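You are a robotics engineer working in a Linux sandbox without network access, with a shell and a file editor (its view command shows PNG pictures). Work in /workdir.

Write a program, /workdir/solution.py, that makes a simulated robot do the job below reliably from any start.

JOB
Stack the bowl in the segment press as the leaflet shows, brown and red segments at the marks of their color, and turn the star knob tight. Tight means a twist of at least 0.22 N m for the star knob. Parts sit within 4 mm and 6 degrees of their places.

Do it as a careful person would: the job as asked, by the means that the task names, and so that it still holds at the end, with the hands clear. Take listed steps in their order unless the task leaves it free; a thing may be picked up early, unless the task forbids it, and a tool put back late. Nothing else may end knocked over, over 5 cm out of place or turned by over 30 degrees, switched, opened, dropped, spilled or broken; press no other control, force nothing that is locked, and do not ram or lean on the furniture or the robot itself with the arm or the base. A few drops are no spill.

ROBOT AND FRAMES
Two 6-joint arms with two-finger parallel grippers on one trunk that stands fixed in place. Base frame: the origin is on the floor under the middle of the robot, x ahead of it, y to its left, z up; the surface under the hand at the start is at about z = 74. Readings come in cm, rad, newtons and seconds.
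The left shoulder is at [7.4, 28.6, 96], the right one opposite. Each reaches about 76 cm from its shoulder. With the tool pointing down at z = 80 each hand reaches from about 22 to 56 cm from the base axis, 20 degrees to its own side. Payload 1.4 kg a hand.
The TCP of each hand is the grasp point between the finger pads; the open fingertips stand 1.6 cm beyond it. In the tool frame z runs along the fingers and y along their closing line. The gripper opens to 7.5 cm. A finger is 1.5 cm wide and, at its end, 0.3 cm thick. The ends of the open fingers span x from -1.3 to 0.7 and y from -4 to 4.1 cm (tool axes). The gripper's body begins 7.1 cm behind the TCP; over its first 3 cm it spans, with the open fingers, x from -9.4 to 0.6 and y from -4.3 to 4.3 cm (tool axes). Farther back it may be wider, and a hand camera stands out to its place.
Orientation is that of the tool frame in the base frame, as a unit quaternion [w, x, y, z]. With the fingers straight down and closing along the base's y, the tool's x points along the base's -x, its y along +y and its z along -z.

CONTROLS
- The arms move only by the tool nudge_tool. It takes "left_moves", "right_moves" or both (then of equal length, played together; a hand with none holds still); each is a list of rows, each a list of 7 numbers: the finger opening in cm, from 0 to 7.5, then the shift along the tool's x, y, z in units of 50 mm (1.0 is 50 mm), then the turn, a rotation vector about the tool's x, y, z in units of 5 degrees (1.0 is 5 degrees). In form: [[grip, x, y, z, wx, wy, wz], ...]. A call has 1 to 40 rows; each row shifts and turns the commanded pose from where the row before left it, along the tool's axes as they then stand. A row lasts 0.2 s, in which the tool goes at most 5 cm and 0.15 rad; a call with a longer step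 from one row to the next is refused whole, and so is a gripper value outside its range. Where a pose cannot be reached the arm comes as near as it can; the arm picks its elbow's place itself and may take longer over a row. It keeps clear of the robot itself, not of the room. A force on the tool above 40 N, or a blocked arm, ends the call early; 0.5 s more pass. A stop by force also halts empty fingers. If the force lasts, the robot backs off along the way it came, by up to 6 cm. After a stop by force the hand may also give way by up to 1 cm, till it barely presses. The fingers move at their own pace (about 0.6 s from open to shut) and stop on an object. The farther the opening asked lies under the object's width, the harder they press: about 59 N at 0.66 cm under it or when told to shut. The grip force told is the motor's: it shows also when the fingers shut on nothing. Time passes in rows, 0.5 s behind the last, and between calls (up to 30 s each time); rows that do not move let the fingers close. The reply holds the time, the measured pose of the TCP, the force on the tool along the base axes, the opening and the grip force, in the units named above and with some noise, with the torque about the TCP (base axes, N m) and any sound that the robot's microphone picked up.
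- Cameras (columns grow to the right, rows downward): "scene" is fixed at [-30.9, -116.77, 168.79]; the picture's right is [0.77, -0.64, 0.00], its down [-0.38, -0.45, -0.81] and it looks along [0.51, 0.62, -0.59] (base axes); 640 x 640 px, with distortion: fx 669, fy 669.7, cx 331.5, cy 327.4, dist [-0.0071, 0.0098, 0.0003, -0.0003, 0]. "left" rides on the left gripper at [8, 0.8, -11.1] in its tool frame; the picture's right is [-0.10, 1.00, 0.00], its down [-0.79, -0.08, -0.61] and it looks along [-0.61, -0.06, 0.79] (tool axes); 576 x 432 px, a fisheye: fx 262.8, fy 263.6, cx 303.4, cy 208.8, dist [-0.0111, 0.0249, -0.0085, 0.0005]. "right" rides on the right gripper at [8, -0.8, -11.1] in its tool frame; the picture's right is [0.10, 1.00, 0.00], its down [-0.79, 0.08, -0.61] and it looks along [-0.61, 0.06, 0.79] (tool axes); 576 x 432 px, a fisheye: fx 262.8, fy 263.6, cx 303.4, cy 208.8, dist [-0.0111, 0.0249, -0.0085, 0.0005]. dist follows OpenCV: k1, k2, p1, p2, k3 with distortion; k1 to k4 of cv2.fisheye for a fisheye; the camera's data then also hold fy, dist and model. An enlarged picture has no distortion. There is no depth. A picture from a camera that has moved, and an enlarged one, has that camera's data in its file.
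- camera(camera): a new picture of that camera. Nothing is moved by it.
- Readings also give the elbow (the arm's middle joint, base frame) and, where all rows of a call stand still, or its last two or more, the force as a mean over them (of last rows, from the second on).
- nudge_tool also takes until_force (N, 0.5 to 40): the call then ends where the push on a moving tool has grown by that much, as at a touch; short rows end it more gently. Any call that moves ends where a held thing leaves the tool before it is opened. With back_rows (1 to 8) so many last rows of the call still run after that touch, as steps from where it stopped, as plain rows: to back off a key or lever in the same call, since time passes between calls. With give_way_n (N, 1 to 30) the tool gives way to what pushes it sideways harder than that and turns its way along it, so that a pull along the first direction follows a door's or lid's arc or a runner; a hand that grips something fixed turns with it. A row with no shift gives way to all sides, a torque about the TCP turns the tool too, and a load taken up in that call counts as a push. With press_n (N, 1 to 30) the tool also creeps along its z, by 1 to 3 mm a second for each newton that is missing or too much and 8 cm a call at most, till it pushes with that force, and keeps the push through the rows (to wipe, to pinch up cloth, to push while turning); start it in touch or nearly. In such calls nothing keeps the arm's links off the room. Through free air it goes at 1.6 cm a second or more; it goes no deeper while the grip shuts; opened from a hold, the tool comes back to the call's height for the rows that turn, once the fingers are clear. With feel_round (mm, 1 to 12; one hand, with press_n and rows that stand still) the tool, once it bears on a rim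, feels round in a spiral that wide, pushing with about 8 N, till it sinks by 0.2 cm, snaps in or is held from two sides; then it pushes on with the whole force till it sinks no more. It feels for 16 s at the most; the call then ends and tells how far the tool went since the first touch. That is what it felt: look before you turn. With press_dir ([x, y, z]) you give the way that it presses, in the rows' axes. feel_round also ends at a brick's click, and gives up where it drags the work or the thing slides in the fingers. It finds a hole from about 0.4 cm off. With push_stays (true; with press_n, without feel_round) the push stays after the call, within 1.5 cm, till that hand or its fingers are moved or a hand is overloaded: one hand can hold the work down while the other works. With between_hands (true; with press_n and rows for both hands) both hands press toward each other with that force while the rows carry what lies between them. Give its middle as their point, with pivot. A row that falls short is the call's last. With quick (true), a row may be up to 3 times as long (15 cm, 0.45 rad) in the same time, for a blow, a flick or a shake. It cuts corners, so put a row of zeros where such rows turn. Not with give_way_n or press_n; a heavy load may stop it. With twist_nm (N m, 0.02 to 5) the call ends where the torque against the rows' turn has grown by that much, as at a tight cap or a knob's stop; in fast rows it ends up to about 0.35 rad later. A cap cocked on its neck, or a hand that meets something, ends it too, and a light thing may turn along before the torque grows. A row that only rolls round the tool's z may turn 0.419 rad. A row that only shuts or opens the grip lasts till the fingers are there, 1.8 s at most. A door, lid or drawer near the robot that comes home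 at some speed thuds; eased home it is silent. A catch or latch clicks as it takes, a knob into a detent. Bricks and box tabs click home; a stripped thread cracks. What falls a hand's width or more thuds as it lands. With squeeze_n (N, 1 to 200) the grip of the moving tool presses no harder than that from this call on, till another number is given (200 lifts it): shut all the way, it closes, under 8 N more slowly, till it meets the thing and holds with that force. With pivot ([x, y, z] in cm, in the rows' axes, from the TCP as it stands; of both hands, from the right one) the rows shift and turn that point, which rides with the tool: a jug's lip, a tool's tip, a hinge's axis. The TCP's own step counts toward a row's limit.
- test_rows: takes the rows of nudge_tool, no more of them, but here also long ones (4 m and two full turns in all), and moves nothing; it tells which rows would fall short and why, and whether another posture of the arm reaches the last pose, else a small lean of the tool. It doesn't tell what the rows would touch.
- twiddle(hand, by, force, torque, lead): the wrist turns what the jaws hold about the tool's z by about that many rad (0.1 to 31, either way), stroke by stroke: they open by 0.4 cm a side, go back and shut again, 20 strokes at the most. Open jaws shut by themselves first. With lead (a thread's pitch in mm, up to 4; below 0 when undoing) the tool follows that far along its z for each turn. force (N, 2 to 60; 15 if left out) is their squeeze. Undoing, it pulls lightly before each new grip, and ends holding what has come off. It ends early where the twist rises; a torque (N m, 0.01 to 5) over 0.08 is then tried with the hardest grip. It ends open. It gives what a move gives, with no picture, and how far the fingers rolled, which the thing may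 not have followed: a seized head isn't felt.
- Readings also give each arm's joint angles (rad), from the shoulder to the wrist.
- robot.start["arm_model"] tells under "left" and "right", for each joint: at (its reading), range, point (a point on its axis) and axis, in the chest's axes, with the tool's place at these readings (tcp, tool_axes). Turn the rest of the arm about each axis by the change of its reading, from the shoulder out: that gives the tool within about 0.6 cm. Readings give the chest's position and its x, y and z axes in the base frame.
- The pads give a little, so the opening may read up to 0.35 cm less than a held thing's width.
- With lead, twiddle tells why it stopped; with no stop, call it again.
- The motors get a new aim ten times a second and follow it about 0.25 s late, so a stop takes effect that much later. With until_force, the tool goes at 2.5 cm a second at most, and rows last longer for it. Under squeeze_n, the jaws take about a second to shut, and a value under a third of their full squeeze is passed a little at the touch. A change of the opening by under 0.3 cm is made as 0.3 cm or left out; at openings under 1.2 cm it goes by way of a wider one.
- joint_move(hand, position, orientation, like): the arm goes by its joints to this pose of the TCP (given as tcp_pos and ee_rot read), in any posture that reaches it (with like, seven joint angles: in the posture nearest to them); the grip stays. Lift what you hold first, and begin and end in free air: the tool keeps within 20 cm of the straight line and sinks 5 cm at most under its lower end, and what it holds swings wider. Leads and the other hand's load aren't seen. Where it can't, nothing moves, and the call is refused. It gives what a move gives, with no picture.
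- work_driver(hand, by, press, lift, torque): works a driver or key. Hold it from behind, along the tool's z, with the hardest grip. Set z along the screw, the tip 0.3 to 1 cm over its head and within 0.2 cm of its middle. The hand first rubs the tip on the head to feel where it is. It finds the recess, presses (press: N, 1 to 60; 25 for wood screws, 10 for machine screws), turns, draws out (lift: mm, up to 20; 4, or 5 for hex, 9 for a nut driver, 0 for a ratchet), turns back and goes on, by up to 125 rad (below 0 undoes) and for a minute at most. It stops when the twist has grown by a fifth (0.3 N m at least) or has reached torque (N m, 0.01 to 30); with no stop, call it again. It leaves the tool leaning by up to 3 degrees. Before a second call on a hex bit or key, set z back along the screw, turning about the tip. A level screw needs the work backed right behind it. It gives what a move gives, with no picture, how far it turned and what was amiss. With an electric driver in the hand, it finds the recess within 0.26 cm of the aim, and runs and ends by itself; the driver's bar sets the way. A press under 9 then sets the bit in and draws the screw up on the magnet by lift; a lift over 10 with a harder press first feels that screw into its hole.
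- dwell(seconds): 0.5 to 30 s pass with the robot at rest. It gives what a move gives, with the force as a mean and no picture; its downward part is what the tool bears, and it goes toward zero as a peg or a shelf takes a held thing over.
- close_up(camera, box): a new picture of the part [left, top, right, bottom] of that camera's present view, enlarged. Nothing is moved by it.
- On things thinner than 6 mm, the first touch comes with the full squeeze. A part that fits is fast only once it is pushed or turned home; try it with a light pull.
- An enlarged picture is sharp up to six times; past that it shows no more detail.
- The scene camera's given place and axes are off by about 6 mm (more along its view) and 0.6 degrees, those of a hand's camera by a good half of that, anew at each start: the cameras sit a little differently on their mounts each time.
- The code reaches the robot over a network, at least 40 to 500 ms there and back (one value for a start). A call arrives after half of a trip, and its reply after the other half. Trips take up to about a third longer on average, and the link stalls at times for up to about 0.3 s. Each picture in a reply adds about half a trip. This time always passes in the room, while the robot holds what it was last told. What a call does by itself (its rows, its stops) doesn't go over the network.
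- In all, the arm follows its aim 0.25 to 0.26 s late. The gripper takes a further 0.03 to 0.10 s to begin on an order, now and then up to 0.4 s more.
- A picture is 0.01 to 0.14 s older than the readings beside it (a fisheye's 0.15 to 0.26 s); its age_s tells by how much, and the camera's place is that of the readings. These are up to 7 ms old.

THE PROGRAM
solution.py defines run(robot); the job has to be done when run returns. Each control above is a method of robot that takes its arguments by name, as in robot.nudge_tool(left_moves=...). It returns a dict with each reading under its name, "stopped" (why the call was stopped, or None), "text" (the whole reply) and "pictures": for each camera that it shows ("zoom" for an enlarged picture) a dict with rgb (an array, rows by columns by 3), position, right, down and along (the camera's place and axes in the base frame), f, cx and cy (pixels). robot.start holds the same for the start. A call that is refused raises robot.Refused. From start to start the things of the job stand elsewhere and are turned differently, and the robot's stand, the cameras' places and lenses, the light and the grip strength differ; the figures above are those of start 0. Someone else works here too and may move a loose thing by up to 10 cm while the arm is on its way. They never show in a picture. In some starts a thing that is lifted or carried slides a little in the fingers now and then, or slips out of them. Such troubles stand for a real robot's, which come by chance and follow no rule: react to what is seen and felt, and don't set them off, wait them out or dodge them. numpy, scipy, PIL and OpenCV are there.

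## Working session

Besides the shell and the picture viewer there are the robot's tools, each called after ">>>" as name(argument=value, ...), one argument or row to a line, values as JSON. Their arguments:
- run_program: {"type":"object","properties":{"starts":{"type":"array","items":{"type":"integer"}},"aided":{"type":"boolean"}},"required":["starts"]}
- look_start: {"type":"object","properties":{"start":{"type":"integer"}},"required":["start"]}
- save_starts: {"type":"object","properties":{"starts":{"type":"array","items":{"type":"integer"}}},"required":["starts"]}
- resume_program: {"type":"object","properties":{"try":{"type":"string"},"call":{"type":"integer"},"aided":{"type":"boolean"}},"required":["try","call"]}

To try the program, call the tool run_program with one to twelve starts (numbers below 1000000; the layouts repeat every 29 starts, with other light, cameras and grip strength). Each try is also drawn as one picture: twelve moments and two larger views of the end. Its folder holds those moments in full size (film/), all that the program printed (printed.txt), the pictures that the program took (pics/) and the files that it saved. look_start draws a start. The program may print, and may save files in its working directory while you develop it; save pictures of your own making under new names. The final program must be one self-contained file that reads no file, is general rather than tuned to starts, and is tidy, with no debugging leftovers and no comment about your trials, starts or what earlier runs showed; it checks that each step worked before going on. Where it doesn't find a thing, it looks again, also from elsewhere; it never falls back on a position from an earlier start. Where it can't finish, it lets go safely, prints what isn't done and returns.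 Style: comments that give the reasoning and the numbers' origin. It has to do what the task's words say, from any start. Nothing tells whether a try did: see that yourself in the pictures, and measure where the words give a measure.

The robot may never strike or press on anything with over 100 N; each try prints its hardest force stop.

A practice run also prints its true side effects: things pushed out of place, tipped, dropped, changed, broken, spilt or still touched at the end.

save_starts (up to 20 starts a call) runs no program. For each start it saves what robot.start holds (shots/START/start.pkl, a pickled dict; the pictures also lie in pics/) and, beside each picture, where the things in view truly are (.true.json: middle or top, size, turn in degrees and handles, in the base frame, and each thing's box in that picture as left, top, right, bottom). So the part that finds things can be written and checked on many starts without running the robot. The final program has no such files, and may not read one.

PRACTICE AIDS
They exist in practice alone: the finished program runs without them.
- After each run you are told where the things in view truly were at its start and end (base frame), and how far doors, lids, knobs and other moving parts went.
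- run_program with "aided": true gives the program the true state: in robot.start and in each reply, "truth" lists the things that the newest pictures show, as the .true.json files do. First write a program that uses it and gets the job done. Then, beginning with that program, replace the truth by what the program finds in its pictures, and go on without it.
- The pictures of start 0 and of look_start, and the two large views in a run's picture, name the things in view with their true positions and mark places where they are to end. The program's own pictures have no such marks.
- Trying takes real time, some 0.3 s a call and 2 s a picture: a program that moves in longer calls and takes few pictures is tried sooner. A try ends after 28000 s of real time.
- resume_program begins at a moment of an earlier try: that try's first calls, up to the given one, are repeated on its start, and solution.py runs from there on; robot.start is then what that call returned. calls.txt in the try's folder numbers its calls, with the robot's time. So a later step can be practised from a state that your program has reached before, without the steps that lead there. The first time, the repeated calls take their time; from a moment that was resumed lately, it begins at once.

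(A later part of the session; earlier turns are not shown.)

```bash
cd /workdir/dev; wc -l src/*; ls
```

```text
    86 src/10_geometry.py
   128 src/20_shapes.py
   243 src/30_view.py
    98 src/35_press.py
   126 src/37_parts.py
   305 src/38_find.py
   104 src/40_chain.py
    39 src/45_hand.py
   289 src/50_arm.py
   157 src/55_room.py
   217 src/60_plan.py
   304 src/70_sight.py
   468 src/80_job.py
  2564 total
ba.py
base0.py
both.sh
build.py
calibrated.pkl
cam0.py
crops.py
exp1.py
exp2.py
fingerfit.py
hook.py
hook0.py
kin0.py
mont.py
mounts.pkl
offline.py
opt_rod.py
opt_survey.py
partfit.py
pressfit.py
replay.py
res_data.py
resume.py
show.py
sightings.pkl
src
src_run013
src_run017
src_run020
src_run022
src_run025
t_cal.py
t_cal2.py
t_cal3.py
t_case.py
t_col.py
t_dbg.py
t_find.py
t_free.py
t_guess.py
t_hand.py
t_knob.py
t_left.py
t_map.py
t_parts.py
t_plan.py
t_plans.py
t_plays.py
t_press.py
t_refit.py
t_release.py
t_route.py
t_scan.py
t_scan2.py
t_seat.py
t_shelf.py
t_trunk.py
t_truth.py
t_wash.py
t_why.py
tools.py
w_world.py
```

```bash
cd /workdir/dev; cat src/70_sight.py
```

```text
# ---------------------------------------------------------------------------------------------
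# Keeping track of the press and the parts with the hands' cameras.
# ---------------------------------------------------------------------------------------------
DOWN = np.diag([-1.0, 1, -1])  # fingers straight down, camera toward the robot


class Stuck(Exception):
    """The job cannot go on."""


class Lookout:
    def __init__(self, robot):
        self.arms = left, right = [Arm(robot, side) for side in ("left", "right")]
        left.other, right.other = right, left
        self.room, self.gauge = Room(self.arms), Gauge(self.arms)
        self.random = np.random.default_rng(0)

    def overhead(self, arm, bearing):
        """Joint angles from which the camera sees a third of the table; bearing counts outward."""
        bearing *= np.sign(arm.foot[1])
        R = turn(Z * bearing) @ turn(-Y * 12 * DEG) @ DOWN
        return arm.joints_for(pose(R, arm.foot * [1, 1, 0] + polar(16, bearing, 113) - R @ arm.mount[:3, 3]))

    def travel(self, arm, goal, pace=0.7):
        """Go to joint angles by a clear way, with the other arm parked. Returns whether the arm got there."""
        for mover, q in ((arm.other, self.overhead(arm.other, 55 * DEG)), (arm, goal)):
            if mover is arm or np.abs(mover.joints - q).max() > 0.2:
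                self.leave_rod(mover)
                way, roomy = self.room.route(mover, q)
                if way is None or mover.follow(way, pace if roomy else 0.4):
                    return False
        return True

    def leave_rod(self, arm):
        """Fingers that stand close by the rod first rise along it; they would catch it as they open or swing."""
        if self.room.ground is not None:
            tip = carry(inverse(self.room.press) @ arm.tool, Z * TIP)
            if norm(tip[:2]) < 6.5 and tip[2] < ROD_TOP + 1:
                arm.glide(shift(Z * (ROD_TOP + 2 - tip[2])) @ arm.tool, 0.45, still=0, free=False)

    def vantages(self, arm, point, distance):
        """Joint angles from which the camera sees a point from about that far, the best first."""
        count, random = 3000, self.random
        toward = np.arctan2(*(point - arm.foot)[1::-1])
        sights = np.array([polar(np.sin(slant), way, -np.cos(slant)) for slant, way in zip(
            random.uniform(0, 62 * DEG, count), toward + random.normal(0, 0.6, count))])
        ranges = distance * random.uniform(0.85, 1.9, count)
        seen = arm.mount[:3, :3] @ unit([0, -0.5, 1])  # the point is to show well clear of the fingers
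        tools = np.tile(np.eye(4), (count, 1, 1))
        for T, sight, roll, far in zip(tools, sights, random.uniform(-2, 2, count), ranges):
            R = turn(Z * (toward + roll)) @ DOWN
            T[:3, :3] = turn_onto(R @ seen, sight) @ R
            T[:3, 3] = point - far * sight - T[:3, :3] @ arm.mount[:3, 3]
        joints = arm.joints_for(tools)
        costs = 3 * np.abs(ranges / distance - 1) + 1.5 * (1 + sights[:, 2]) + 0.2 * np.abs(joints[:, 5])
        obstacles = self.room.obstacles(arm.load and arm.load.thing)
        for number in np.argsort(np.where(arm.leeway(joints) > 0.12, costs, np.inf)):
            if arm.leeway(joints[number]) > 0.12 and \
                    self.room.clearance(arm, joints[number], 3, obstacles, 3.5, arm.load, 3.5) >= 3.5:
                yield joints[number]

    def visit(self, arm, point, distance, count):
        """Take the arm to several vantages that differ from each other, pausing at each."""
        visited = []
        for q in self.vantages(arm, point, distance):
            if all(norm((q - old) * [3, 2, 2, 1.5, 2, 1]) > 1.3 for old in visited) and self.travel(arm, q):
                visited.append(q)
                yield
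                if len(visited) == count:
                    return

    def tiles(self, arm):
        """Six pictures that cover what the arm can see of the table, each with the readings it was taken at."""
        views = []
        for bearing in (45, 0, -45):
            if self.travel(arm, self.overhead(arm, bearing * DEG), pace=1):
                views += [arm.window([left, -1.0], [left + 1.2, 0.2]) for left in (-1.15, -0.05)]
        return views

    def prepare(self):
        """Raise the hands, find the press, calibrate both arms on it, and map the board."""
        room = self.room
        for arm in self.arms:
            if arm.tool[2, 3] < 98:
                arm.glide(shift(Z * (98 - arm.tool[2, 3])) @ arm.tool, 0.5)
        views = []
        for arm in self.arms:
            arm.set_grip(3.5)
            if self.travel(arm, self.overhead(arm, -20 * DEG)):
                for _ in range(3):
                    if arm.find_mount() or not self.travel(arm, arm.joints + [0.15, 0, 0, 0, 0, 0]):
                        break
            arm.grip = 0.0  # shut fingers hide the least
            views += self.tiles(arm)
        self.locate_press(views)
        for view in views:
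            view.pose = view.arm.camera_at(*view.readings)
        room.ground = Ground(views, room.press[:3, 3])
        for arm in self.arms:
            arm.grey[:] = room.ground.grey([view for view in views if view.arm is arm])
        room.ground.trim(views)
        for kind, count in STOCK.items():
            fits = discover(views, kind, room.bodies(), room.ground)[:count]
            room.things += [Thing(kind, fit.pose) for fit in fits]
            room.things += [Thing(kind, None) for _ in range(count - len(fits))]

    def locate_press(self, views):
        """Try the likeliest places of the press from close by.

        Until the arms are calibrated, views from different postures disagree by up to 15 cm; so each pair of
        tiles makes its own guess.
        """
        guesses = [guess_press(pair, [42, 0], 55) for pair in zip(views[::2], views[1::2])]
        for score, guess in sorted(guesses, key=lambda entry: -entry[0]):
            if score > 0.3:
                self.room.press = guess
                self.gauge.forget_press(guess)
                near, far = sorted(self.arms, key=lambda arm: norm(arm.foot - guess[:3, 3]))
                if self.study_press(near, 4):
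                    self.study_press(far, 4)
                    return
        raise Stuck("the press was not found")

    def study_press(self, arm, count):
        """Look at the whole press from several sides, widely at first. Returns whether it was seen."""
        room, seen = self.room, 0
        for _ in self.visit(arm, room.press[:3, 3] + 3 * Z, 33, count + 3):
            centre, reach = room.press[:3, 3], 6 if seen else 14
            view = arm.look([centre + 17 * Z] + [centre + polar(9 + reach, angle) for angle in POCKETS[::3]])
            if arm.load:
                view.blind |= view.silhouette(arm.load.thing.kind.solids, arm.tool @ inverse(arm.load.grip))
            if any(thing.seat is not None for thing in room.things):
                fit = follow_press(view, room.stack(), room.press, reach)
            else:
                fit = find_press(view, centre, reach)
            if fit.match > 0.5:
                self.gauge.update(arm, view, fit)
                room.move_press(self.gauge.press)
                seen += 1
            if seen == count:
                break
        return seen > 0

    def seek_press(self):
        """Find the press again, which may have been moved; an empty hand sees more of it."""
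        arms = sorted(self.arms, key=lambda arm: (bool(arm.load), norm(arm.foot - self.room.press[:3, 3])))
        if not any(self.study_press(arm, 2) for arm in arms):
            raise Stuck("the press was lost from sight")

    def see_press(self, arm, view, held=None):
        """The press's pose in a picture taken close over it, or None.

        Its own edges are the surer guide. Where little of them shows, those of the parts in it are added.
        """
        room, spread = self.room, [0.6, 0.6, 0.6, 0.012, 0.012, 0.03]
        for stacked in (False, True):
            shape = room.stack() if stacked else PRESS
            hiders = [t.body for t in room.things if (t is held or not t.lost)
                      and not (stacked and t.seat is not None and t.kind is not KNOB)]
            fit = fit_edges(view, shape, room.press, spread, 12, hiders)
            if fit.match < 0.6 and fit.count:
                others = [fit_edges(view, shape, T, spread, 12, hiders)
                          for T in slide_onto_edges(view, shape, room.press, 2, hiders)]
                fit = max([fit] + others, key=lambda fit: fit.match)
            if fit.match > 0.45 and fit.count > 170:
                self.gauge.update(arm, view, fit)
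                room.move_press(self.gauge.press)
                return fit.pose
        return None

    def see_held(self, view, plan, doubt):
        """Take the grip from a picture. The pads square the part, but it may slide and turn between them.

        Close over the press, marks and shadows pass for the part's edges. So a new grip is believed only if it
        fits better by doubt than the known one does.
        """
        arm, kind = plan.arm, plan.thing.kind
        guess, R = arm.tool @ inverse(plan.grip), arm.tool[:3, :3]
        lever = guess[:3, 3] - carry(arm.tool, Z * (TIP - 0.6))
        mix = np.block([[R, np.cross(R.T, lever).T], [np.zeros((3, 3)), R]])
        square = 0.15 if plan.pinch.cost >= (2 if kind is KNOB else 6) else 0.04
        spread = mix @ np.diag(np.square([0.4, 0.15, 0.4, square, 0.2, square])) @ mix.T
        # The fingers hide only what lies behind them, and the part is partly before them.
        fingers = [(Solids(finger_solids(arm.opening + 0.1)), arm.tool)]
        view.blind, blind = np.zeros_like(view.blind), view.blind
        best = kept = fit_edges(view, kind.shape, guess, [0.015] * 3 + [0.004] * 3, 3, fingers)
        if kept.match + doubt < 0.85:
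            best = fit_edges(view, kind.shape, guess, spread, 12, fingers)
        if max(best.match, kept.match + doubt) < 0.65:
            tilted = [nudged(guess, mix @ [0, 0, 0, 0, angle, 0]) for angle in (-0.5, -0.25, 0, 0.25, 0.5)]
            starts = [T for start in tilted for T in slide_onto_edges(view, kind.shape, start, 1.2, fingers, 2)]
            others = [fit_edges(view, kind.shape, T, spread, 12, fingers) for T in starts]
            best = max([best] + others, key=lambda other: other.match + 0.04 * (other is best))
        view.blind = blind
        if best.match <= max(kept.match + doubt, 0.35):
            best, kept.pose = kept, guess
        plan.thing.pose = kind.like(best.pose, guess)
        plan.grip = inverse(plan.thing.pose) @ arm.tool
        return best

    def sits(self, view, press, thing, seat):
        """A fit of a part at its seat, and its step from there.

        It is taken to lie flat, within the seat's play of about 1 mm, unless standing on a rim with one side
        explains the picture far better; marks and shadows alone let a free fit gain up to 0.2.
        """
        kind = thing.kind
        T, others = kind.like(press @ seat.pose, thing.pose), self.room.bodies(thing)
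        spread = [0.08, 0.08, 0.03 + 0.1 * (seat.gate > 2.5 or kind in RINGS), 0.01, 0.01, 0.03]
        flat, tilt = fit_edges(view, kind.shape, T, spread, 6, others), 0.55 / kind.radius
        cocked = [fit_edges(view, kind.shape, nudged(T, np.r_[0.4 * Z, polar(tilt, way)]),
                            [0.25] * 3 + [0.6 * tilt] * 2 + [0.08], 8, others) for way in POCKETS[::3]]
        fit = max([flat] + cocked, key=lambda fit: fit.match + 0.24 * (fit is flat))
        return fit, gap(fit.pose, kind.like(T, fit.pose))

    def see_knob(self, arm, thing):
        """Find how the knob is turned and how far it has gone down the rod. Returns whether it was seen."""
        view = arm.look_round()
        press = self.see_press(arm, view)
        press = self.room.press if press is None else press
        fit = max((fit_edges(view, KNOB.shape, press @ pose(turn(Z * yaw), Z * (ROD_TOP + up)),
                             [0.05, 0.05, 0.4, 0.02, 0.02, 0.3], 10)
                   for yaw in np.arange(0, 60, 15) * DEG for up in (0.3, 0.7, 1.2)), key=lambda fit: fit.match)
        if fit.match > 0.45:
            thing.seat = inverse(press) @ fit.pose
            thing.pose = self.room.press @ thing.seat
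        return fit.match > 0.45

    def refit(self, view, thing, careful):
        """Fit a resting thing near its last pose, and failing that in any pose."""
        kind, room, point = thing.kind, self.room, thing.pose[:3, 3]

        def leans(fit):
            return kind.nearest_rest(fit.pose)[1] > 0.1

        fit = search(view, kind, point, 1.8, room.bodies(thing), room.ground, [thing.pose])
        if fit.score < (0.75 if careful else 0.55) or careful and leans(fit):
            other = search(view, kind, point, 2.5, room.bodies(thing), room.ground)
            fit = other if other.score - 0.08 * leans(other) > fit.score - 0.08 * leans(fit) + 0.03 else fit
        return fit

    def observe(self, arm, view, target=None, held=None):
        """Bring the loose things near the hand up to date, and find those that are not where they were."""
        room = self.room
        near = [t for t in room.things if t.seat is None and not t.lost and t is not held
                and norm(t.pose[:3, 3] - arm.tool[:3, 3]) < 14 + t.kind.radius]
        for thing in sorted(near, key=lambda t: t is not target):
            shape, hiders = thing.kind.shape, in_line(view, thing.pose[:3, 3], thing.kind.radius, room.bodies(thing))
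            whole = len(shape.visible(carry(inverse(thing.pose), view.eye))[0])
            if thing is target or len(Outline(view, shape, thing.pose, hiders, 9999)) > 0.8 * whole:
                fit = self.refit(view, thing, thing is target)
                thing.lost = fit.score < 0.45
                if thing is target and fit.score > 0.65 and room.ground.bears(thing.kind, fit.pose):
                    self.gauge.level(arm, view, fit, room.ground.level(fit.pose[:3, 3]) + thing.kind.drop(fit.pose))
                    room.move_press(self.gauge.press)
                if fit.score > 0.65 or (thing is target and not thing.lost):
                    thing.pose = thing.kind.like(fit.pose, thing.pose)
        self.recover([view])

    def recover(self, views, anywhere=False):
        """Give what the views show besides the known things to the lost ones."""
        for kind in STOCK:
            lost = [t for t in self.room.things if t.lost and t.kind is kind]
            if lost:
                for fit in discover(views, kind, self.room.bodies(), self.room.ground, 0.6, anywhere)[:len(lost)]:
                    thing = min(lost, key=lambda t: np.inf if t.pose is None else norm((t.pose - fit.pose)[:3, 3]))
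                    thing.pose, thing.lost, thing.hunted = fit.pose, False, False
                    lost.remove(thing)

    def nearest_arm(self, point):
        arm = min(self.arms, key=lambda arm: norm(arm.foot - point))
        arm.grip = 0.0  # shut fingers hide the least
        return arm

    def review(self, thing):
        """Look at a thing from close by."""
        arm = self.nearest_arm(thing.pose[:3, 3])
        for _ in self.visit(arm, thing.pose[:3, 3], 19, 1):
            self.observe(arm, arm.look_at(thing.pose[:3, 3], thing.kind.radius + 6), thing)

    def comb(self, thing, point, count):
        """Look for a lost thing round a point, from so many sides. Returns whether it was found."""
        arm = self.nearest_arm(point)
        for _ in self.visit(arm, point, 30, count):
            view = arm.look_at(point, 15)
            for anywhere in (False, norm(point - self.room.press[:3, 3]) < 22):
                self.recover([view], anywhere)
            if not thing.lost:
                return True
        return False

    def hunt(self, thing, thorough):
        """Look for a lost thing round its last place, then over the whole table: from high up, or piece by piece."""
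        if thing.pose is not None and self.comb(thing, np.r_[thing.pose[:2, 3], BOARD], 3):
            return
        if thorough:
            spots = [[x, y, 0] for y in range(-42, 43, 21) for x in (-14, 10)]
            any(self.comb(thing, spot, 1) for spot in carry(self.room.ground.pose, spots))
        for arm in self.arms:
            if thing.lost:
                arm.grip = 0.0
                views = self.tiles(arm)
                for anywhere in (False, True):
                    self.recover(views, anywhere)
```

```bash
cd /workdir/dev; cat src/80_job.py
```

```text
# ---------------------------------------------------------------------------------------------
# The job: carrying the parts to their seats in the leaflet's order, and turning the knob.
# ---------------------------------------------------------------------------------------------
SQUEEZE = 50  # N; at half of that, a segment that touches a rim turns between the pads
ROLL = 1.85  # the wrist rolls by 2.06 either way
KNOB_GRIP = pose(DOWN, 1.45 * Z)  # the fingertips reach to the underside of the lobes


def leaflet():
    """The seats, step by step. Heights add up from the parts' own; a ring meets the spider's step at its rim.

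    The knob's seat is where it stands on the start of the thread.
    """
    pockets = [Seat(kind, FLOOR, 6.69, angle, DIVIDER_TOP)
               for kind, angle in zip([PADAUK, MAPLE, WALNUT, MAPLE] * 3, POCKETS)]
    rings = [[Seat(kind, 4.8 + 1.9 * level, rim=5.75 + 1.93 * level)] for level, kind in enumerate(RINGS)]
    return [pockets[::2], pockets[1::2], [Seat(SPIDER, 3.3, angle=60 * DEG)], *rings,
            [Seat(DISC, 10.6)], [Seat(WASHER, 13.6)], [Seat(KNOB, 15.6)]]


class Slipped(Exception):
    """The part has left the fingers."""


class Job(Lookout):
    def __init__(self, robot):
        super().__init__(robot)
        self.steps, self.tight = leaflet(), False

    def open_seats(self):
        """The empty seats of the first step that is not done."""
        return next(filter(None, ([seat for seat in step if seat.thing is None] for step in self.steps)), [])

    def work(self):
        for _ in range(100):  # 19 parts, some of which are carried twice or need a second attempt
            if self.open_seats():
                self.carry(self.choose(self.open_seats()))
            elif self.tighten(self.steps[-1][0]):
                return
        raise Stuck("too many attempts failed")

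    def finish(self):
        """Put down what is still held, and take the hands away."""
        for arm in self.arms:
            if arm.load:
                self.set_aside(arm.load)
        for arm in self.arms:
            self.travel(arm, self.overhead(arm, 55 * DEG))

    def undone(self):
        missing = collections.Counter(seat.kind.name for step in self.steps for seat in step if seat.thing is None)
        return [f"{count} x {name} not in the press" for name, count in missing.items()] + \
            ["the star knob is not tight"] * (not self.tight)

    # ----- Choosing and taking a part -----

    def choose(self, seats):
        """The cheapest carry that serves these seats. If there is none, the parts are looked at anew."""
        room = self.room
        wanted = [t for t in room.things if t.seat is None and any(seat.kind is t.kind for seat in seats)]
        for attempt in range(4):
            for thing in room.things:
                if attempt and thing in wanted and not thing.lost:
                    self.review(thing)
                if thing.lost and (thing in wanted or thing.pose is not None) and (attempt or not thing.hunted):
                    self.hunt(thing, attempt > 1)
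                    thing.hunted = thing.lost
            plan = self.best_plan([thing for thing in wanted if not thing.lost], seats)
            if plan:
                return plan
            if wanted[0].kind in RINGS and not wanted[0].lost:
                self.draw_nearer(wanted[0])
        raise Stuck(f"no way was found to bring a {wanted[0].kind.name} to the press")

    def best_plan(self, things, seats):
        """A part that lies loose on the press goes first; parts that have given trouble go last."""
        def distance(thing):
            return norm((thing.pose - self.room.press)[:2, 3])

        things, plans = [thing for thing in things if distance(thing) < 9.5] or things, []
        for effort in range(4):
            for thing in sorted(things, key=lambda thing: distance(thing) + 20 * thing.failures):
                plans.append(Plan(self.room, thing, self.seats_for(thing, seats), effort))
                if effort and plans[-1].cost < np.inf:
                    break
            best = min(plans, key=lambda plan: plan.cost + 3 * plan.thing.failures, default=None)
            if best and best.cost < (np.inf if effort else 1.7 * CARRY_COST):
                return best
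        return None

    def seats_for(self, thing, seats):
        loose = [t.body for t in self.room.things if t.seat is None and not t.lost and t is not thing]
        return [seat for seat in seats if seat.kind is thing.kind
                and all(apart((seat.kind.solids, self.room.press @ seat.pose), body, 0.1) > -0.1 for body in loose)]

    def draw_nearer(self, ring):
        """Hook a ring that lies too far off to be gripped, and draw it over the board toward the arm."""
        arm = self.nearest_arm(ring.pose[:3, 3])
        if norm((ring.pose[:3, 3] - arm.foot)[:2]) < 55:  # then distance is not what hinders
            return
        tool, pull = hook_for(self.room, arm, ring)
        if tool is not None and self.travel(arm, arm.joints_for(shift(Z * HOVER) @ tool)):
            self.observe(arm, arm.look_round(), ring)
            tool, pull = hook_for(self.room, arm, ring)
            say("HOOK", tool is not None and tool[:3, 3], tool is not None and tool[:3, 2], pull)
        if tool is not None and not ring.lost and self.travel(arm, arm.joints_for(shift(Z * HOVER) @ tool)):
            if not arm.glide(tool, 0.25, free=False) and not arm.glide(shift(pull) @ tool, 0.15, free=False):
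                ring.pose = shift(pull - unit(pull)) @ ring.pose  # the fingers meet its wall after about 1 cm
            arm.glide(shift(Z * HOVER) @ arm.tool)

    def carry(self, plan):
        arm, thing = plan.arm, plan.thing
        try:
            if self.pick(plan):
                self.deliver(plan)
        except Slipped:
            thing.pose, thing.lost, arm.load = arm.tool @ inverse(plan.grip), True, None
            arm.set_grip(plan.pinch.width + plan.spare(plan.seat)[0])
            arm.glide(shift(Z * 2) @ arm.tool)

    def pick(self, plan):
        """Take the thing as planned and lift it. Returns whether the fingers closed on it."""
        arm, thing, kind, width = plan.arm, plan.thing, plan.thing.kind, plan.pinch.width
        thing.failures += 1
        thing.spurned.append(thing.pose @ plan.grip)
        arm.grip = width + plan.spare()[0]
        for _ in range(3):
            expected = thing.pose @ plan.grip
            if not self.travel(arm, arm.joints_for(shift(approach(kind, thing.pose, expected)) @ expected)):
                return False
            self.observe(arm, arm.look_round(), thing)
            plan.obstacles, tool = self.room.obstacles(thing), thing.pose @ plan.grip
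            miss = gap(expected, tool)
            if thing.lost or norm(miss[3:]) > 0.3 or not plan.is_clear(arm, thing.pose, plan.grip, width):
                thing.failures -= 0.7
                thing.spurned.pop()
                return False
            if norm(miss[:3]) < 1.2:
                break
        away, lift = approach(kind, thing.pose, tool), self.room.lift(thing)
        stopped = arm.glide(shift(2.5 * unit(away)) @ tool, still=0, free=False) or arm.glide(shift(0.25 * Z) @ tool)
        if not stopped:
            arm.settle(tool, 0.12)
            grip = inverse(thing.pose) @ arm.tool
            # Closing centres the part.
            plan.grip = grip @ shift(Y * carry(inverse(grip) @ plan.grip, Z * TIP)[1])
            arm.set_grip(0.0, squeeze_n=SQUEEZE)
        if stopped or not self.holds(plan):
            arm.set_grip(width + plan.spare()[0])
            arm.glide(shift(away) @ arm.tool)
            return False
        arm.load = plan
        arm.glide(shift(Z * lift) @ arm.tool, free=lift == HOVER)
        return True

    def holds(self, plan):
        return max(plan.pinch.width - 0.9, 0.2) < plan.arm.opening < plan.pinch.width + 0.7

    def inspect(self, plan, doubt):
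        """Make sure that the part is still held, and see how. Returns the picture."""
        if plan.arm.interrupted:
            plan.arm.set_grip(0.0)
        if not self.holds(plan):
            raise Slipped
        view = plan.arm.look_round()
        self.see_held(view, plan, doubt)
        return view

    # ----- Carrying it, and putting it down on the board -----

    def deliver(self, plan):
        """Bring the held part to where it is to go. If the grip will not do for that, plan anew with it."""
        arm, aside, sought = plan.arm, False, False
        for _ in range(7):
            self.inspect(plan, -1)
            tool, plan.obstacles = self.release_pose(plan), self.room.obstacles(plan.thing)
            # A part that sits crooked between the pads will not stay so.
            aside |= bool(plan.seat) and abs(abs(plan.grip[2, 1]) - abs(plan.pinch.closing[2])) > 0.15
            if aside or not plan.is_clear(arm, tool @ inverse(plan.grip), plan.grip, plan.pinch.width, plan.seat):
                if not self.replan(plan, aside):
                    break
                tool = self.release_pose(plan)
            above = shift(Z * (plan.seat.arrival if plan.seat else HOVER)) @ tool
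            q = arm.joints_for(above)
            arrived = self.travel(arm, q if arm.leeway(q) > 0.03 else arm.nearest(above, arm.joints))
            if arrived and plan.seat and not sought and self.see_press(arm, arm.look_round(), plan.thing) is None:
                sought, aside = True, False
                self.seek_press()
            elif arrived and (self.insert(plan) if plan.seat else self.lay_down(plan)):
                return
            else:
                aside = not arm.interrupted
        self.set_aside(plan)

    def release_pose(self, plan):
        """The tool's pose for letting go, with the grip as it truly is."""
        kind = plan.thing.kind
        if plan.seat:
            return kind.like(self.room.press @ plan.seat.pose, plan.tool @ inverse(plan.grip)) @ plan.grip
        T = plan.target
        return shift(Z * (BOARD + kind.drop(T) - T[2, 3])) @ kind.like(T, plan.tool @ inverse(plan.grip)) @ plan.grip

    def replan(self, plan, aside):
        seats = self.seats_for(plan.thing, self.open_seats())
        for effort in range(3):
            other = Plan(self.room, plan.thing, seats, effort, plan, aside)
            if other.cost < np.inf:
                plan.seat, plan.tool, plan.target, plan.effort = other.seat, other.tool, other.target, effort
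                return True
        return False

    def let_go(self, plan, away):
        """Open as widely as there is room for, since the hand sways by some mm as it starts to rise, and leave."""
        arm, bodies = plan.arm, self.room.bodies()

        def closeness(opening):
            return sum(np.exp(-4 * apart((hand(opening, arm.side), arm.tool), body, 1.5)) for body in bodies)

        arm.load = None
        arm.set_grip(min(np.minimum(plan.pinch.width + np.array([0.7, 1.3, 1.9, 2.5]), 7.5), key=closeness))
        arm.glide(shift(away) @ arm.tool, free=False)

    def lay_down(self, plan):
        arm, thing, kind = plan.arm, plan.thing, plan.thing.kind
        self.observe(arm, self.inspect(plan, 0.05), held=thing)
        arm.glide(shift(Z * (BOARD + kind.drop(thing.pose) - thing.pose[2, 3])) @ arm.tool, 0.25, free=False)
        T = arm.tool @ inverse(plan.grip)
        R = turn_onto(T[:3, :3] @ kind.nearest_rest(T)[0], -Z) @ T[:3, :3]
        T = pose(R, [*T[:2, 3], BOARD + kind.drop(R)])
        self.let_go(plan, approach(kind, T, arm.tool))
        thing.pose, thing.failures, thing.spurned = T, min(thing.failures, 0.5), []
        self.observe(arm, arm.look_round(), thing)
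        return True

    def set_aside(self, plan):
        """Put the part on a free spot, tilted as it is or with the fingers straight down; failing that, where it is.

        If the fingers reach beyond it, it is let go a little above the board.
        """
        arm, thing, kind, air = plan.arm, plan.thing, plan.thing.kind, 0
        plan.obstacles = self.room.obstacles(thing)
        for height, spot, R, yaw in itertools.product((0, 0.6, 1.5), self.room.free_spots(thing),
                                                      (arm.tool[:3, :3], DOWN), POCKETS):
            T = pose(turn(Z * yaw) @ R @ plan.grip[:3, :3].T, spot)
            T = shift(Z * (kind.drop(T) + height)) @ T
            if plan.is_clear(arm, T, plan.grip, plan.pinch.width) and \
                    self.travel(arm, arm.joints_for(shift(Z * HOVER) @ T @ plan.grip)):
                air = height
                break
        T = arm.tool @ inverse(plan.grip)
        arm.glide(shift(Z * (BOARD + air + kind.drop(T) - T[2, 3])) @ arm.tool, 0.2, free=False, until_force=25)
        thing.pose = arm.tool @ inverse(plan.grip)
        self.let_go(plan, Z * HOVER)
        thing.lost = True

    # ----- Putting it into the press -----

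    def sight(self, plan, doubt=0.2):
        """From one picture: the grip, and the pose that the part is to have in its seat."""
        arm, thing = plan.arm, plan.thing
        press = self.see_press(arm, self.inspect(plan, doubt), thing)
        thing.pose = arm.tool @ inverse(plan.grip)
        return thing.kind.like((self.room.press if press is None else press) @ plan.seat.pose, thing.pose)

    def steer(self, plan, goal, **options):
        """A small move of the held part toward a pose, judged at the middle of its underside."""
        point = carry(plan.arm.tool @ inverse(plan.grip), -Z * plan.thing.kind.half)
        return plan.arm.correct(goal @ plan.grip, point=point, **options)

    def miss(self, plan, goal):
        """The step that would bring the middle of the held part's underside to where a pose has it."""
        below = shift(-Z * plan.thing.kind.half)
        return gap(plan.arm.tool @ inverse(plan.grip) @ below, goal @ below)

    def height(self, plan, target):
        return (inverse(target) @ plan.arm.tool @ inverse(plan.grip))[2, 3]

    def line_up(self, plan, target, offset):
        """Come down to the gate in short steps, so that most joints keep their way while errors are taken out."""
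        up = plan.seat.gate
        plan.arm.glide(shift(Z * (up + 1.0) + offset) @ target @ plan.grip)
        for height in (0.6, 0.25, 0, 0, 0, 0, None):
            target = self.sight(plan)
            miss = self.miss(plan, shift(offset) @ target @ shift(Z * up))
            say("gate", miss * MM)
            if height is None or norm(miss[:2]) < plan.seat.play and norm(miss[3:]) < 0.03 and miss[2] > -0.45:
                break
            if not self.steer(plan, shift(offset) @ target @ shift(Z * (up + height))) and not height:
                break
        return target

    def enter(self, plan, target, offset):
        """Go down past the rim. Returns the seat's pose as seen anew, and whether the part went in.

        The arm presses with 15 N for each cm that it is held back, so it is led by half a cm at the most. Where
        the part stands on the rim, it is led sideways too, further each time, until friction lets it slide in.
        """
        end, stalls = max(plan.seat.gate - 1.3, 0), 0
        while stalls < 4 and self.height(plan, target) > end + 0.12:
            before, lead = self.height(plan, target), 0.25 if stalls else 0.5
            goal = shift(offset) @ target @ shift(Z * max(before - lead, end - 0.08))
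            self.steer(plan, goal, pace=0.12, free=False)
            say("  step", self.miss(plan, target @ shift(Z * end)) * MM, plan.arm.force)
            if self.height(plan, target) > before - 0.1:
                stalls, target = stalls + 1, self.sight(plan)
                miss = self.miss(plan, target)
                offset = offset + 1.3 * miss[:3] * [1, 1, 0]
                offset *= min(1, 0.4 / max(norm(offset), 1e-6))
                say("  stall", miss * MM, offset * 10)
                if norm(miss[3:]) > 0.1 or -miss[2] < end + 0.25:
                    break
            else:
                offset = 0.5 * offset
        target = self.sight(plan)
        say("down", self.miss(plan, target @ shift(Z * end)) * MM)
        return target, self.height(plan, target) < end + (0.45 if end else 0.25)

    def sink(self, plan, target):
        """Lower the part from the rim into its seat, as far as it goes. Returns the seat's pose as last seen.

        Pushed from one side, a bore locks on the rod, and the arm would shove the loose press. So the steps are
        short at first, and once 3.5 cm of the rod guide the part, the grip is eased so that it can right itself.
        """
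        arm, stalls = plan.arm, 0
        while stalls < 3 and self.height(plan, target) > 0.15:
            before = self.height(plan, target)
            depth = plan.seat.gate - before
            step = min(0.4 + 0.4 * depth, 2.2, before - 0.5) if before > 1 else before + 0.08
            arm.glide(shift(Z * (before - step)) @ target @ plan.grip, 0.2, free=False,
                      squeeze_n=15 if depth > 3.5 else SQUEEZE)
            if plan.seat.gate > 1.3:
                say("  sink", self.miss(plan, target) * MM, arm.force, arm.squeeze)
            if before - self.height(plan, target) < max(0.15, 0.3 * step):
                if before < 0.6:
                    break
                arm.follow([arm.joints], free=False)  # takes the load off
                stalls, target = stalls + 1, self.sight(plan, 0.05)
        return target

    def insert(self, plan):
        """Put the held part into its seat and let go. Returns False if it is still held, over the seat."""
        arm, thing, kind, seat = plan.arm, plan.thing, plan.thing.kind, plan.seat
        if (arm.tool @ inverse(plan.grip))[2, 2] < 0:  # either side will do, but heights count along the part's z
            plan.grip = spin(X * np.pi) @ plan.grip
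        for attempt in range(5):
            if kind is KNOB:  # once it is on the thread, turning it back would turn the press
                self.wind(arm, plan.grip, seat.pose[2, 3] + seat.arrival, 30 * DEG - ROLL, 1)
            offset = polar(0.08 * (attempt > 1), 2.1 * attempt)
            target = self.line_up(plan, self.sight(plan, 0.03 - 0.1 * attempt), offset)
            target, entered = self.enter(plan, target, offset)
            if entered and (kind is not KNOB or self.start_thread(plan)):
                break
            arm.glide(shift(Z * (seat.arrival - self.height(plan, target))) @ arm.tool)
        else:
            seat.spurned.append(arm.tool)
            return False
        if kind is KNOB:
            self.let_go(plan, 0 * Z)
            thing.seat, seat.thing = inverse(self.room.press) @ thing.pose, thing
            return True
        target = self.sink(plan, target)
        if seat.gate > 1.3:
            target = self.sight(plan)
            say("seat", gap(thing.pose, target) * MM, arm.force)
        self.let_go(plan, Z * max(HOVER, approach(kind, target, arm.tool)[2]))
        thing.pose = target
        self.confirm(arm, thing, seat)
        return True

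    def confirm(self, arm, thing, seat):
        """Count a part as seated if a picture shows it well within the 4 mm and 6 degrees allowed."""
        point, share = thing.pose[:3, 3], 0.8 if thing.failures < 2 else 0.92
        for _ in itertools.chain([None], self.visit(arm, point, 20, 3)):
            view = arm.look_round()
            press = self.see_press(arm, view)
            if press is None:
                self.seek_press()
                thing.pose = thing.kind.like(self.room.press @ seat.pose, thing.pose)
                continue
            fit, miss = self.sits(view, press, thing, seat)
            say("LEFT", thing.kind.name, miss * MM, fit.match, fit.count)
            notefit("left", view, thing.kind.name, fit)
            if fit.match > 0.5 and norm(miss[:3]) < share * 0.4 and norm(miss[3:]) < share * 6 * DEG:
                thing.seat, seat.thing = thing.kind.like(seat.pose, inverse(self.room.press) @ fit.pose), thing
                return
            if fit.match > 0.7:  # plainly askew, so it is to be picked up again
                thing.pose = fit.pose
                return
        thing.lost = True

    # ----- The star knob -----

    def roll(self, arm):
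        """How far the hand is rolled clockwise from the way in which its arm points at the press."""
        return wrap(np.arctan2(*(self.room.press[:3, 3] - arm.foot)[1::-1]) - yaw_of(arm.tool[:3, :3] @ DOWN))

    def wind(self, arm, grip, height, roll, pace, **options):
        """Take the hand round the rod to that roll, as if it held the knob with its middle at that height."""
        yaw, angle = yaw_of(arm.tool @ inverse(grip)), roll - self.roll(arm)
        place = self.room.press[:3, 3] + Z * height
        return arm.trace([pose(turn(Z * (yaw - part)), place) @ grip
                          for part in np.linspace(0, angle, int(abs(angle) / 0.15) + 2)[1:]], pace, **options)

    def start_thread(self, plan):
        """Turn the held knob forward under a light push. Returns whether it is then seen or felt to be on the rod."""
        arm = plan.arm
        self.wind(arm, plan.grip, plan.seat.pose[2, 3] - 0.15, ROLL, 0.6, free=False, twist_nm=0.2)
        miss = self.miss(plan, self.sight(plan))
        say("thread", miss * MM)
        if norm(miss[:2]) < 0.17 and miss[2] > -0.15:
            return True
        before = arm.tool
        arm.glide(shift(Z * 0.8) @ before, 0.15, free=False)  # a pull of 12 N at the most
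        say("pull", gap(before, arm.tool) * MM)
        return arm.tool[2, 3] < before[2, 3] + 0.4

    def tighten(self, seat):
        """Run the knob down in light, quick strokes, and tighten it in a firm, slow one. Returns whether it is tight.

        Stops on torque leave out the joints' friction, so one at 0.35 N m is safely over the 0.22 asked for.
        """
        thing, press = seat.thing, self.room.press
        arm = min(self.arms, key=lambda arm: norm(arm.foot - press[:3, 3]))
        height, snug = seat.pose[2, 3] - 0.4, False  # half way down the thread's free length
        tool = pose(turn(Z * np.arctan2(*(press[:3, 3] - arm.foot)[1::-1])), press[:3, 3] + Z * height) @ KNOB_GRIP
        arm.set_grip(6.2)
        if norm((arm.tool - tool)[:3, 3]) > 1.5:
            if not self.travel(arm, arm.nearest(shift(Z * 3.5) @ tool, self.overhead(arm, 0))) or arm.glide(tool):
                return False
        for _ in range(24):
            self.wind(arm, KNOB_GRIP, height, -0.8 if snug else 30 * DEG - ROLL, 1)
            seen = self.see_knob(arm, thing)
            if seen:  # with two lobes on each pad, it neither turns as they close nor rolls out from between them
                askew = wrap(yaw_of(arm.tool) - yaw_of(thing.pose), 60 * DEG)
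                self.wind(arm, KNOB_GRIP, height, self.roll(arm) + askew, 0.5)
            self.wind(arm, KNOB_GRIP, height, self.roll(arm), 0.3)
            arm.set_grip(0.0, squeeze_n=40 if snug else 12)
            if not 2.6 < arm.opening < 5.2:
                thing.lost, thing.seat, seat.thing = True, None, None
            elif snug:
                stopped = self.wind(arm, KNOB_GRIP, height - 0.1, self.roll(arm) + 0.45, 0.09, free=False, twist_nm=0.35)
                self.tight, snug = "torque" in (stopped or ""), False
            else:
                snug = bool(self.wind(arm, KNOB_GRIP, height - 0.1, ROLL, 0.7, free=False, twist_nm=0.15))
            say("stroke", thing.seat is not None and thing.seat[:3, 3] * 10, seen, snug, self.tight, arm.opening)
            arm.set_grip(6.2)
            if self.tight or thing.lost:
                break
        arm.glide(shift(Z * 3.5) @ arm.tool, free=False)
        if self.tight and self.see_knob(arm, thing) and thing.seat[2, 3] > height:
            self.tight = False
            raise Stuck("the star knob has jammed before it reached the washer")
        say("knob at", thing.seat is not None and thing.seat[:3, 3] * 10)
        return self.tight


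def run(robot):
    job = Job(robot)
    try:
        try:
            job.prepare()
            job.work()
        finally:
            job.finish()
    except (Stuck, robot.Refused) as reason:
        print("Stopped:", reason)
    for item in job.undone():
        print("Not done:", item)
```

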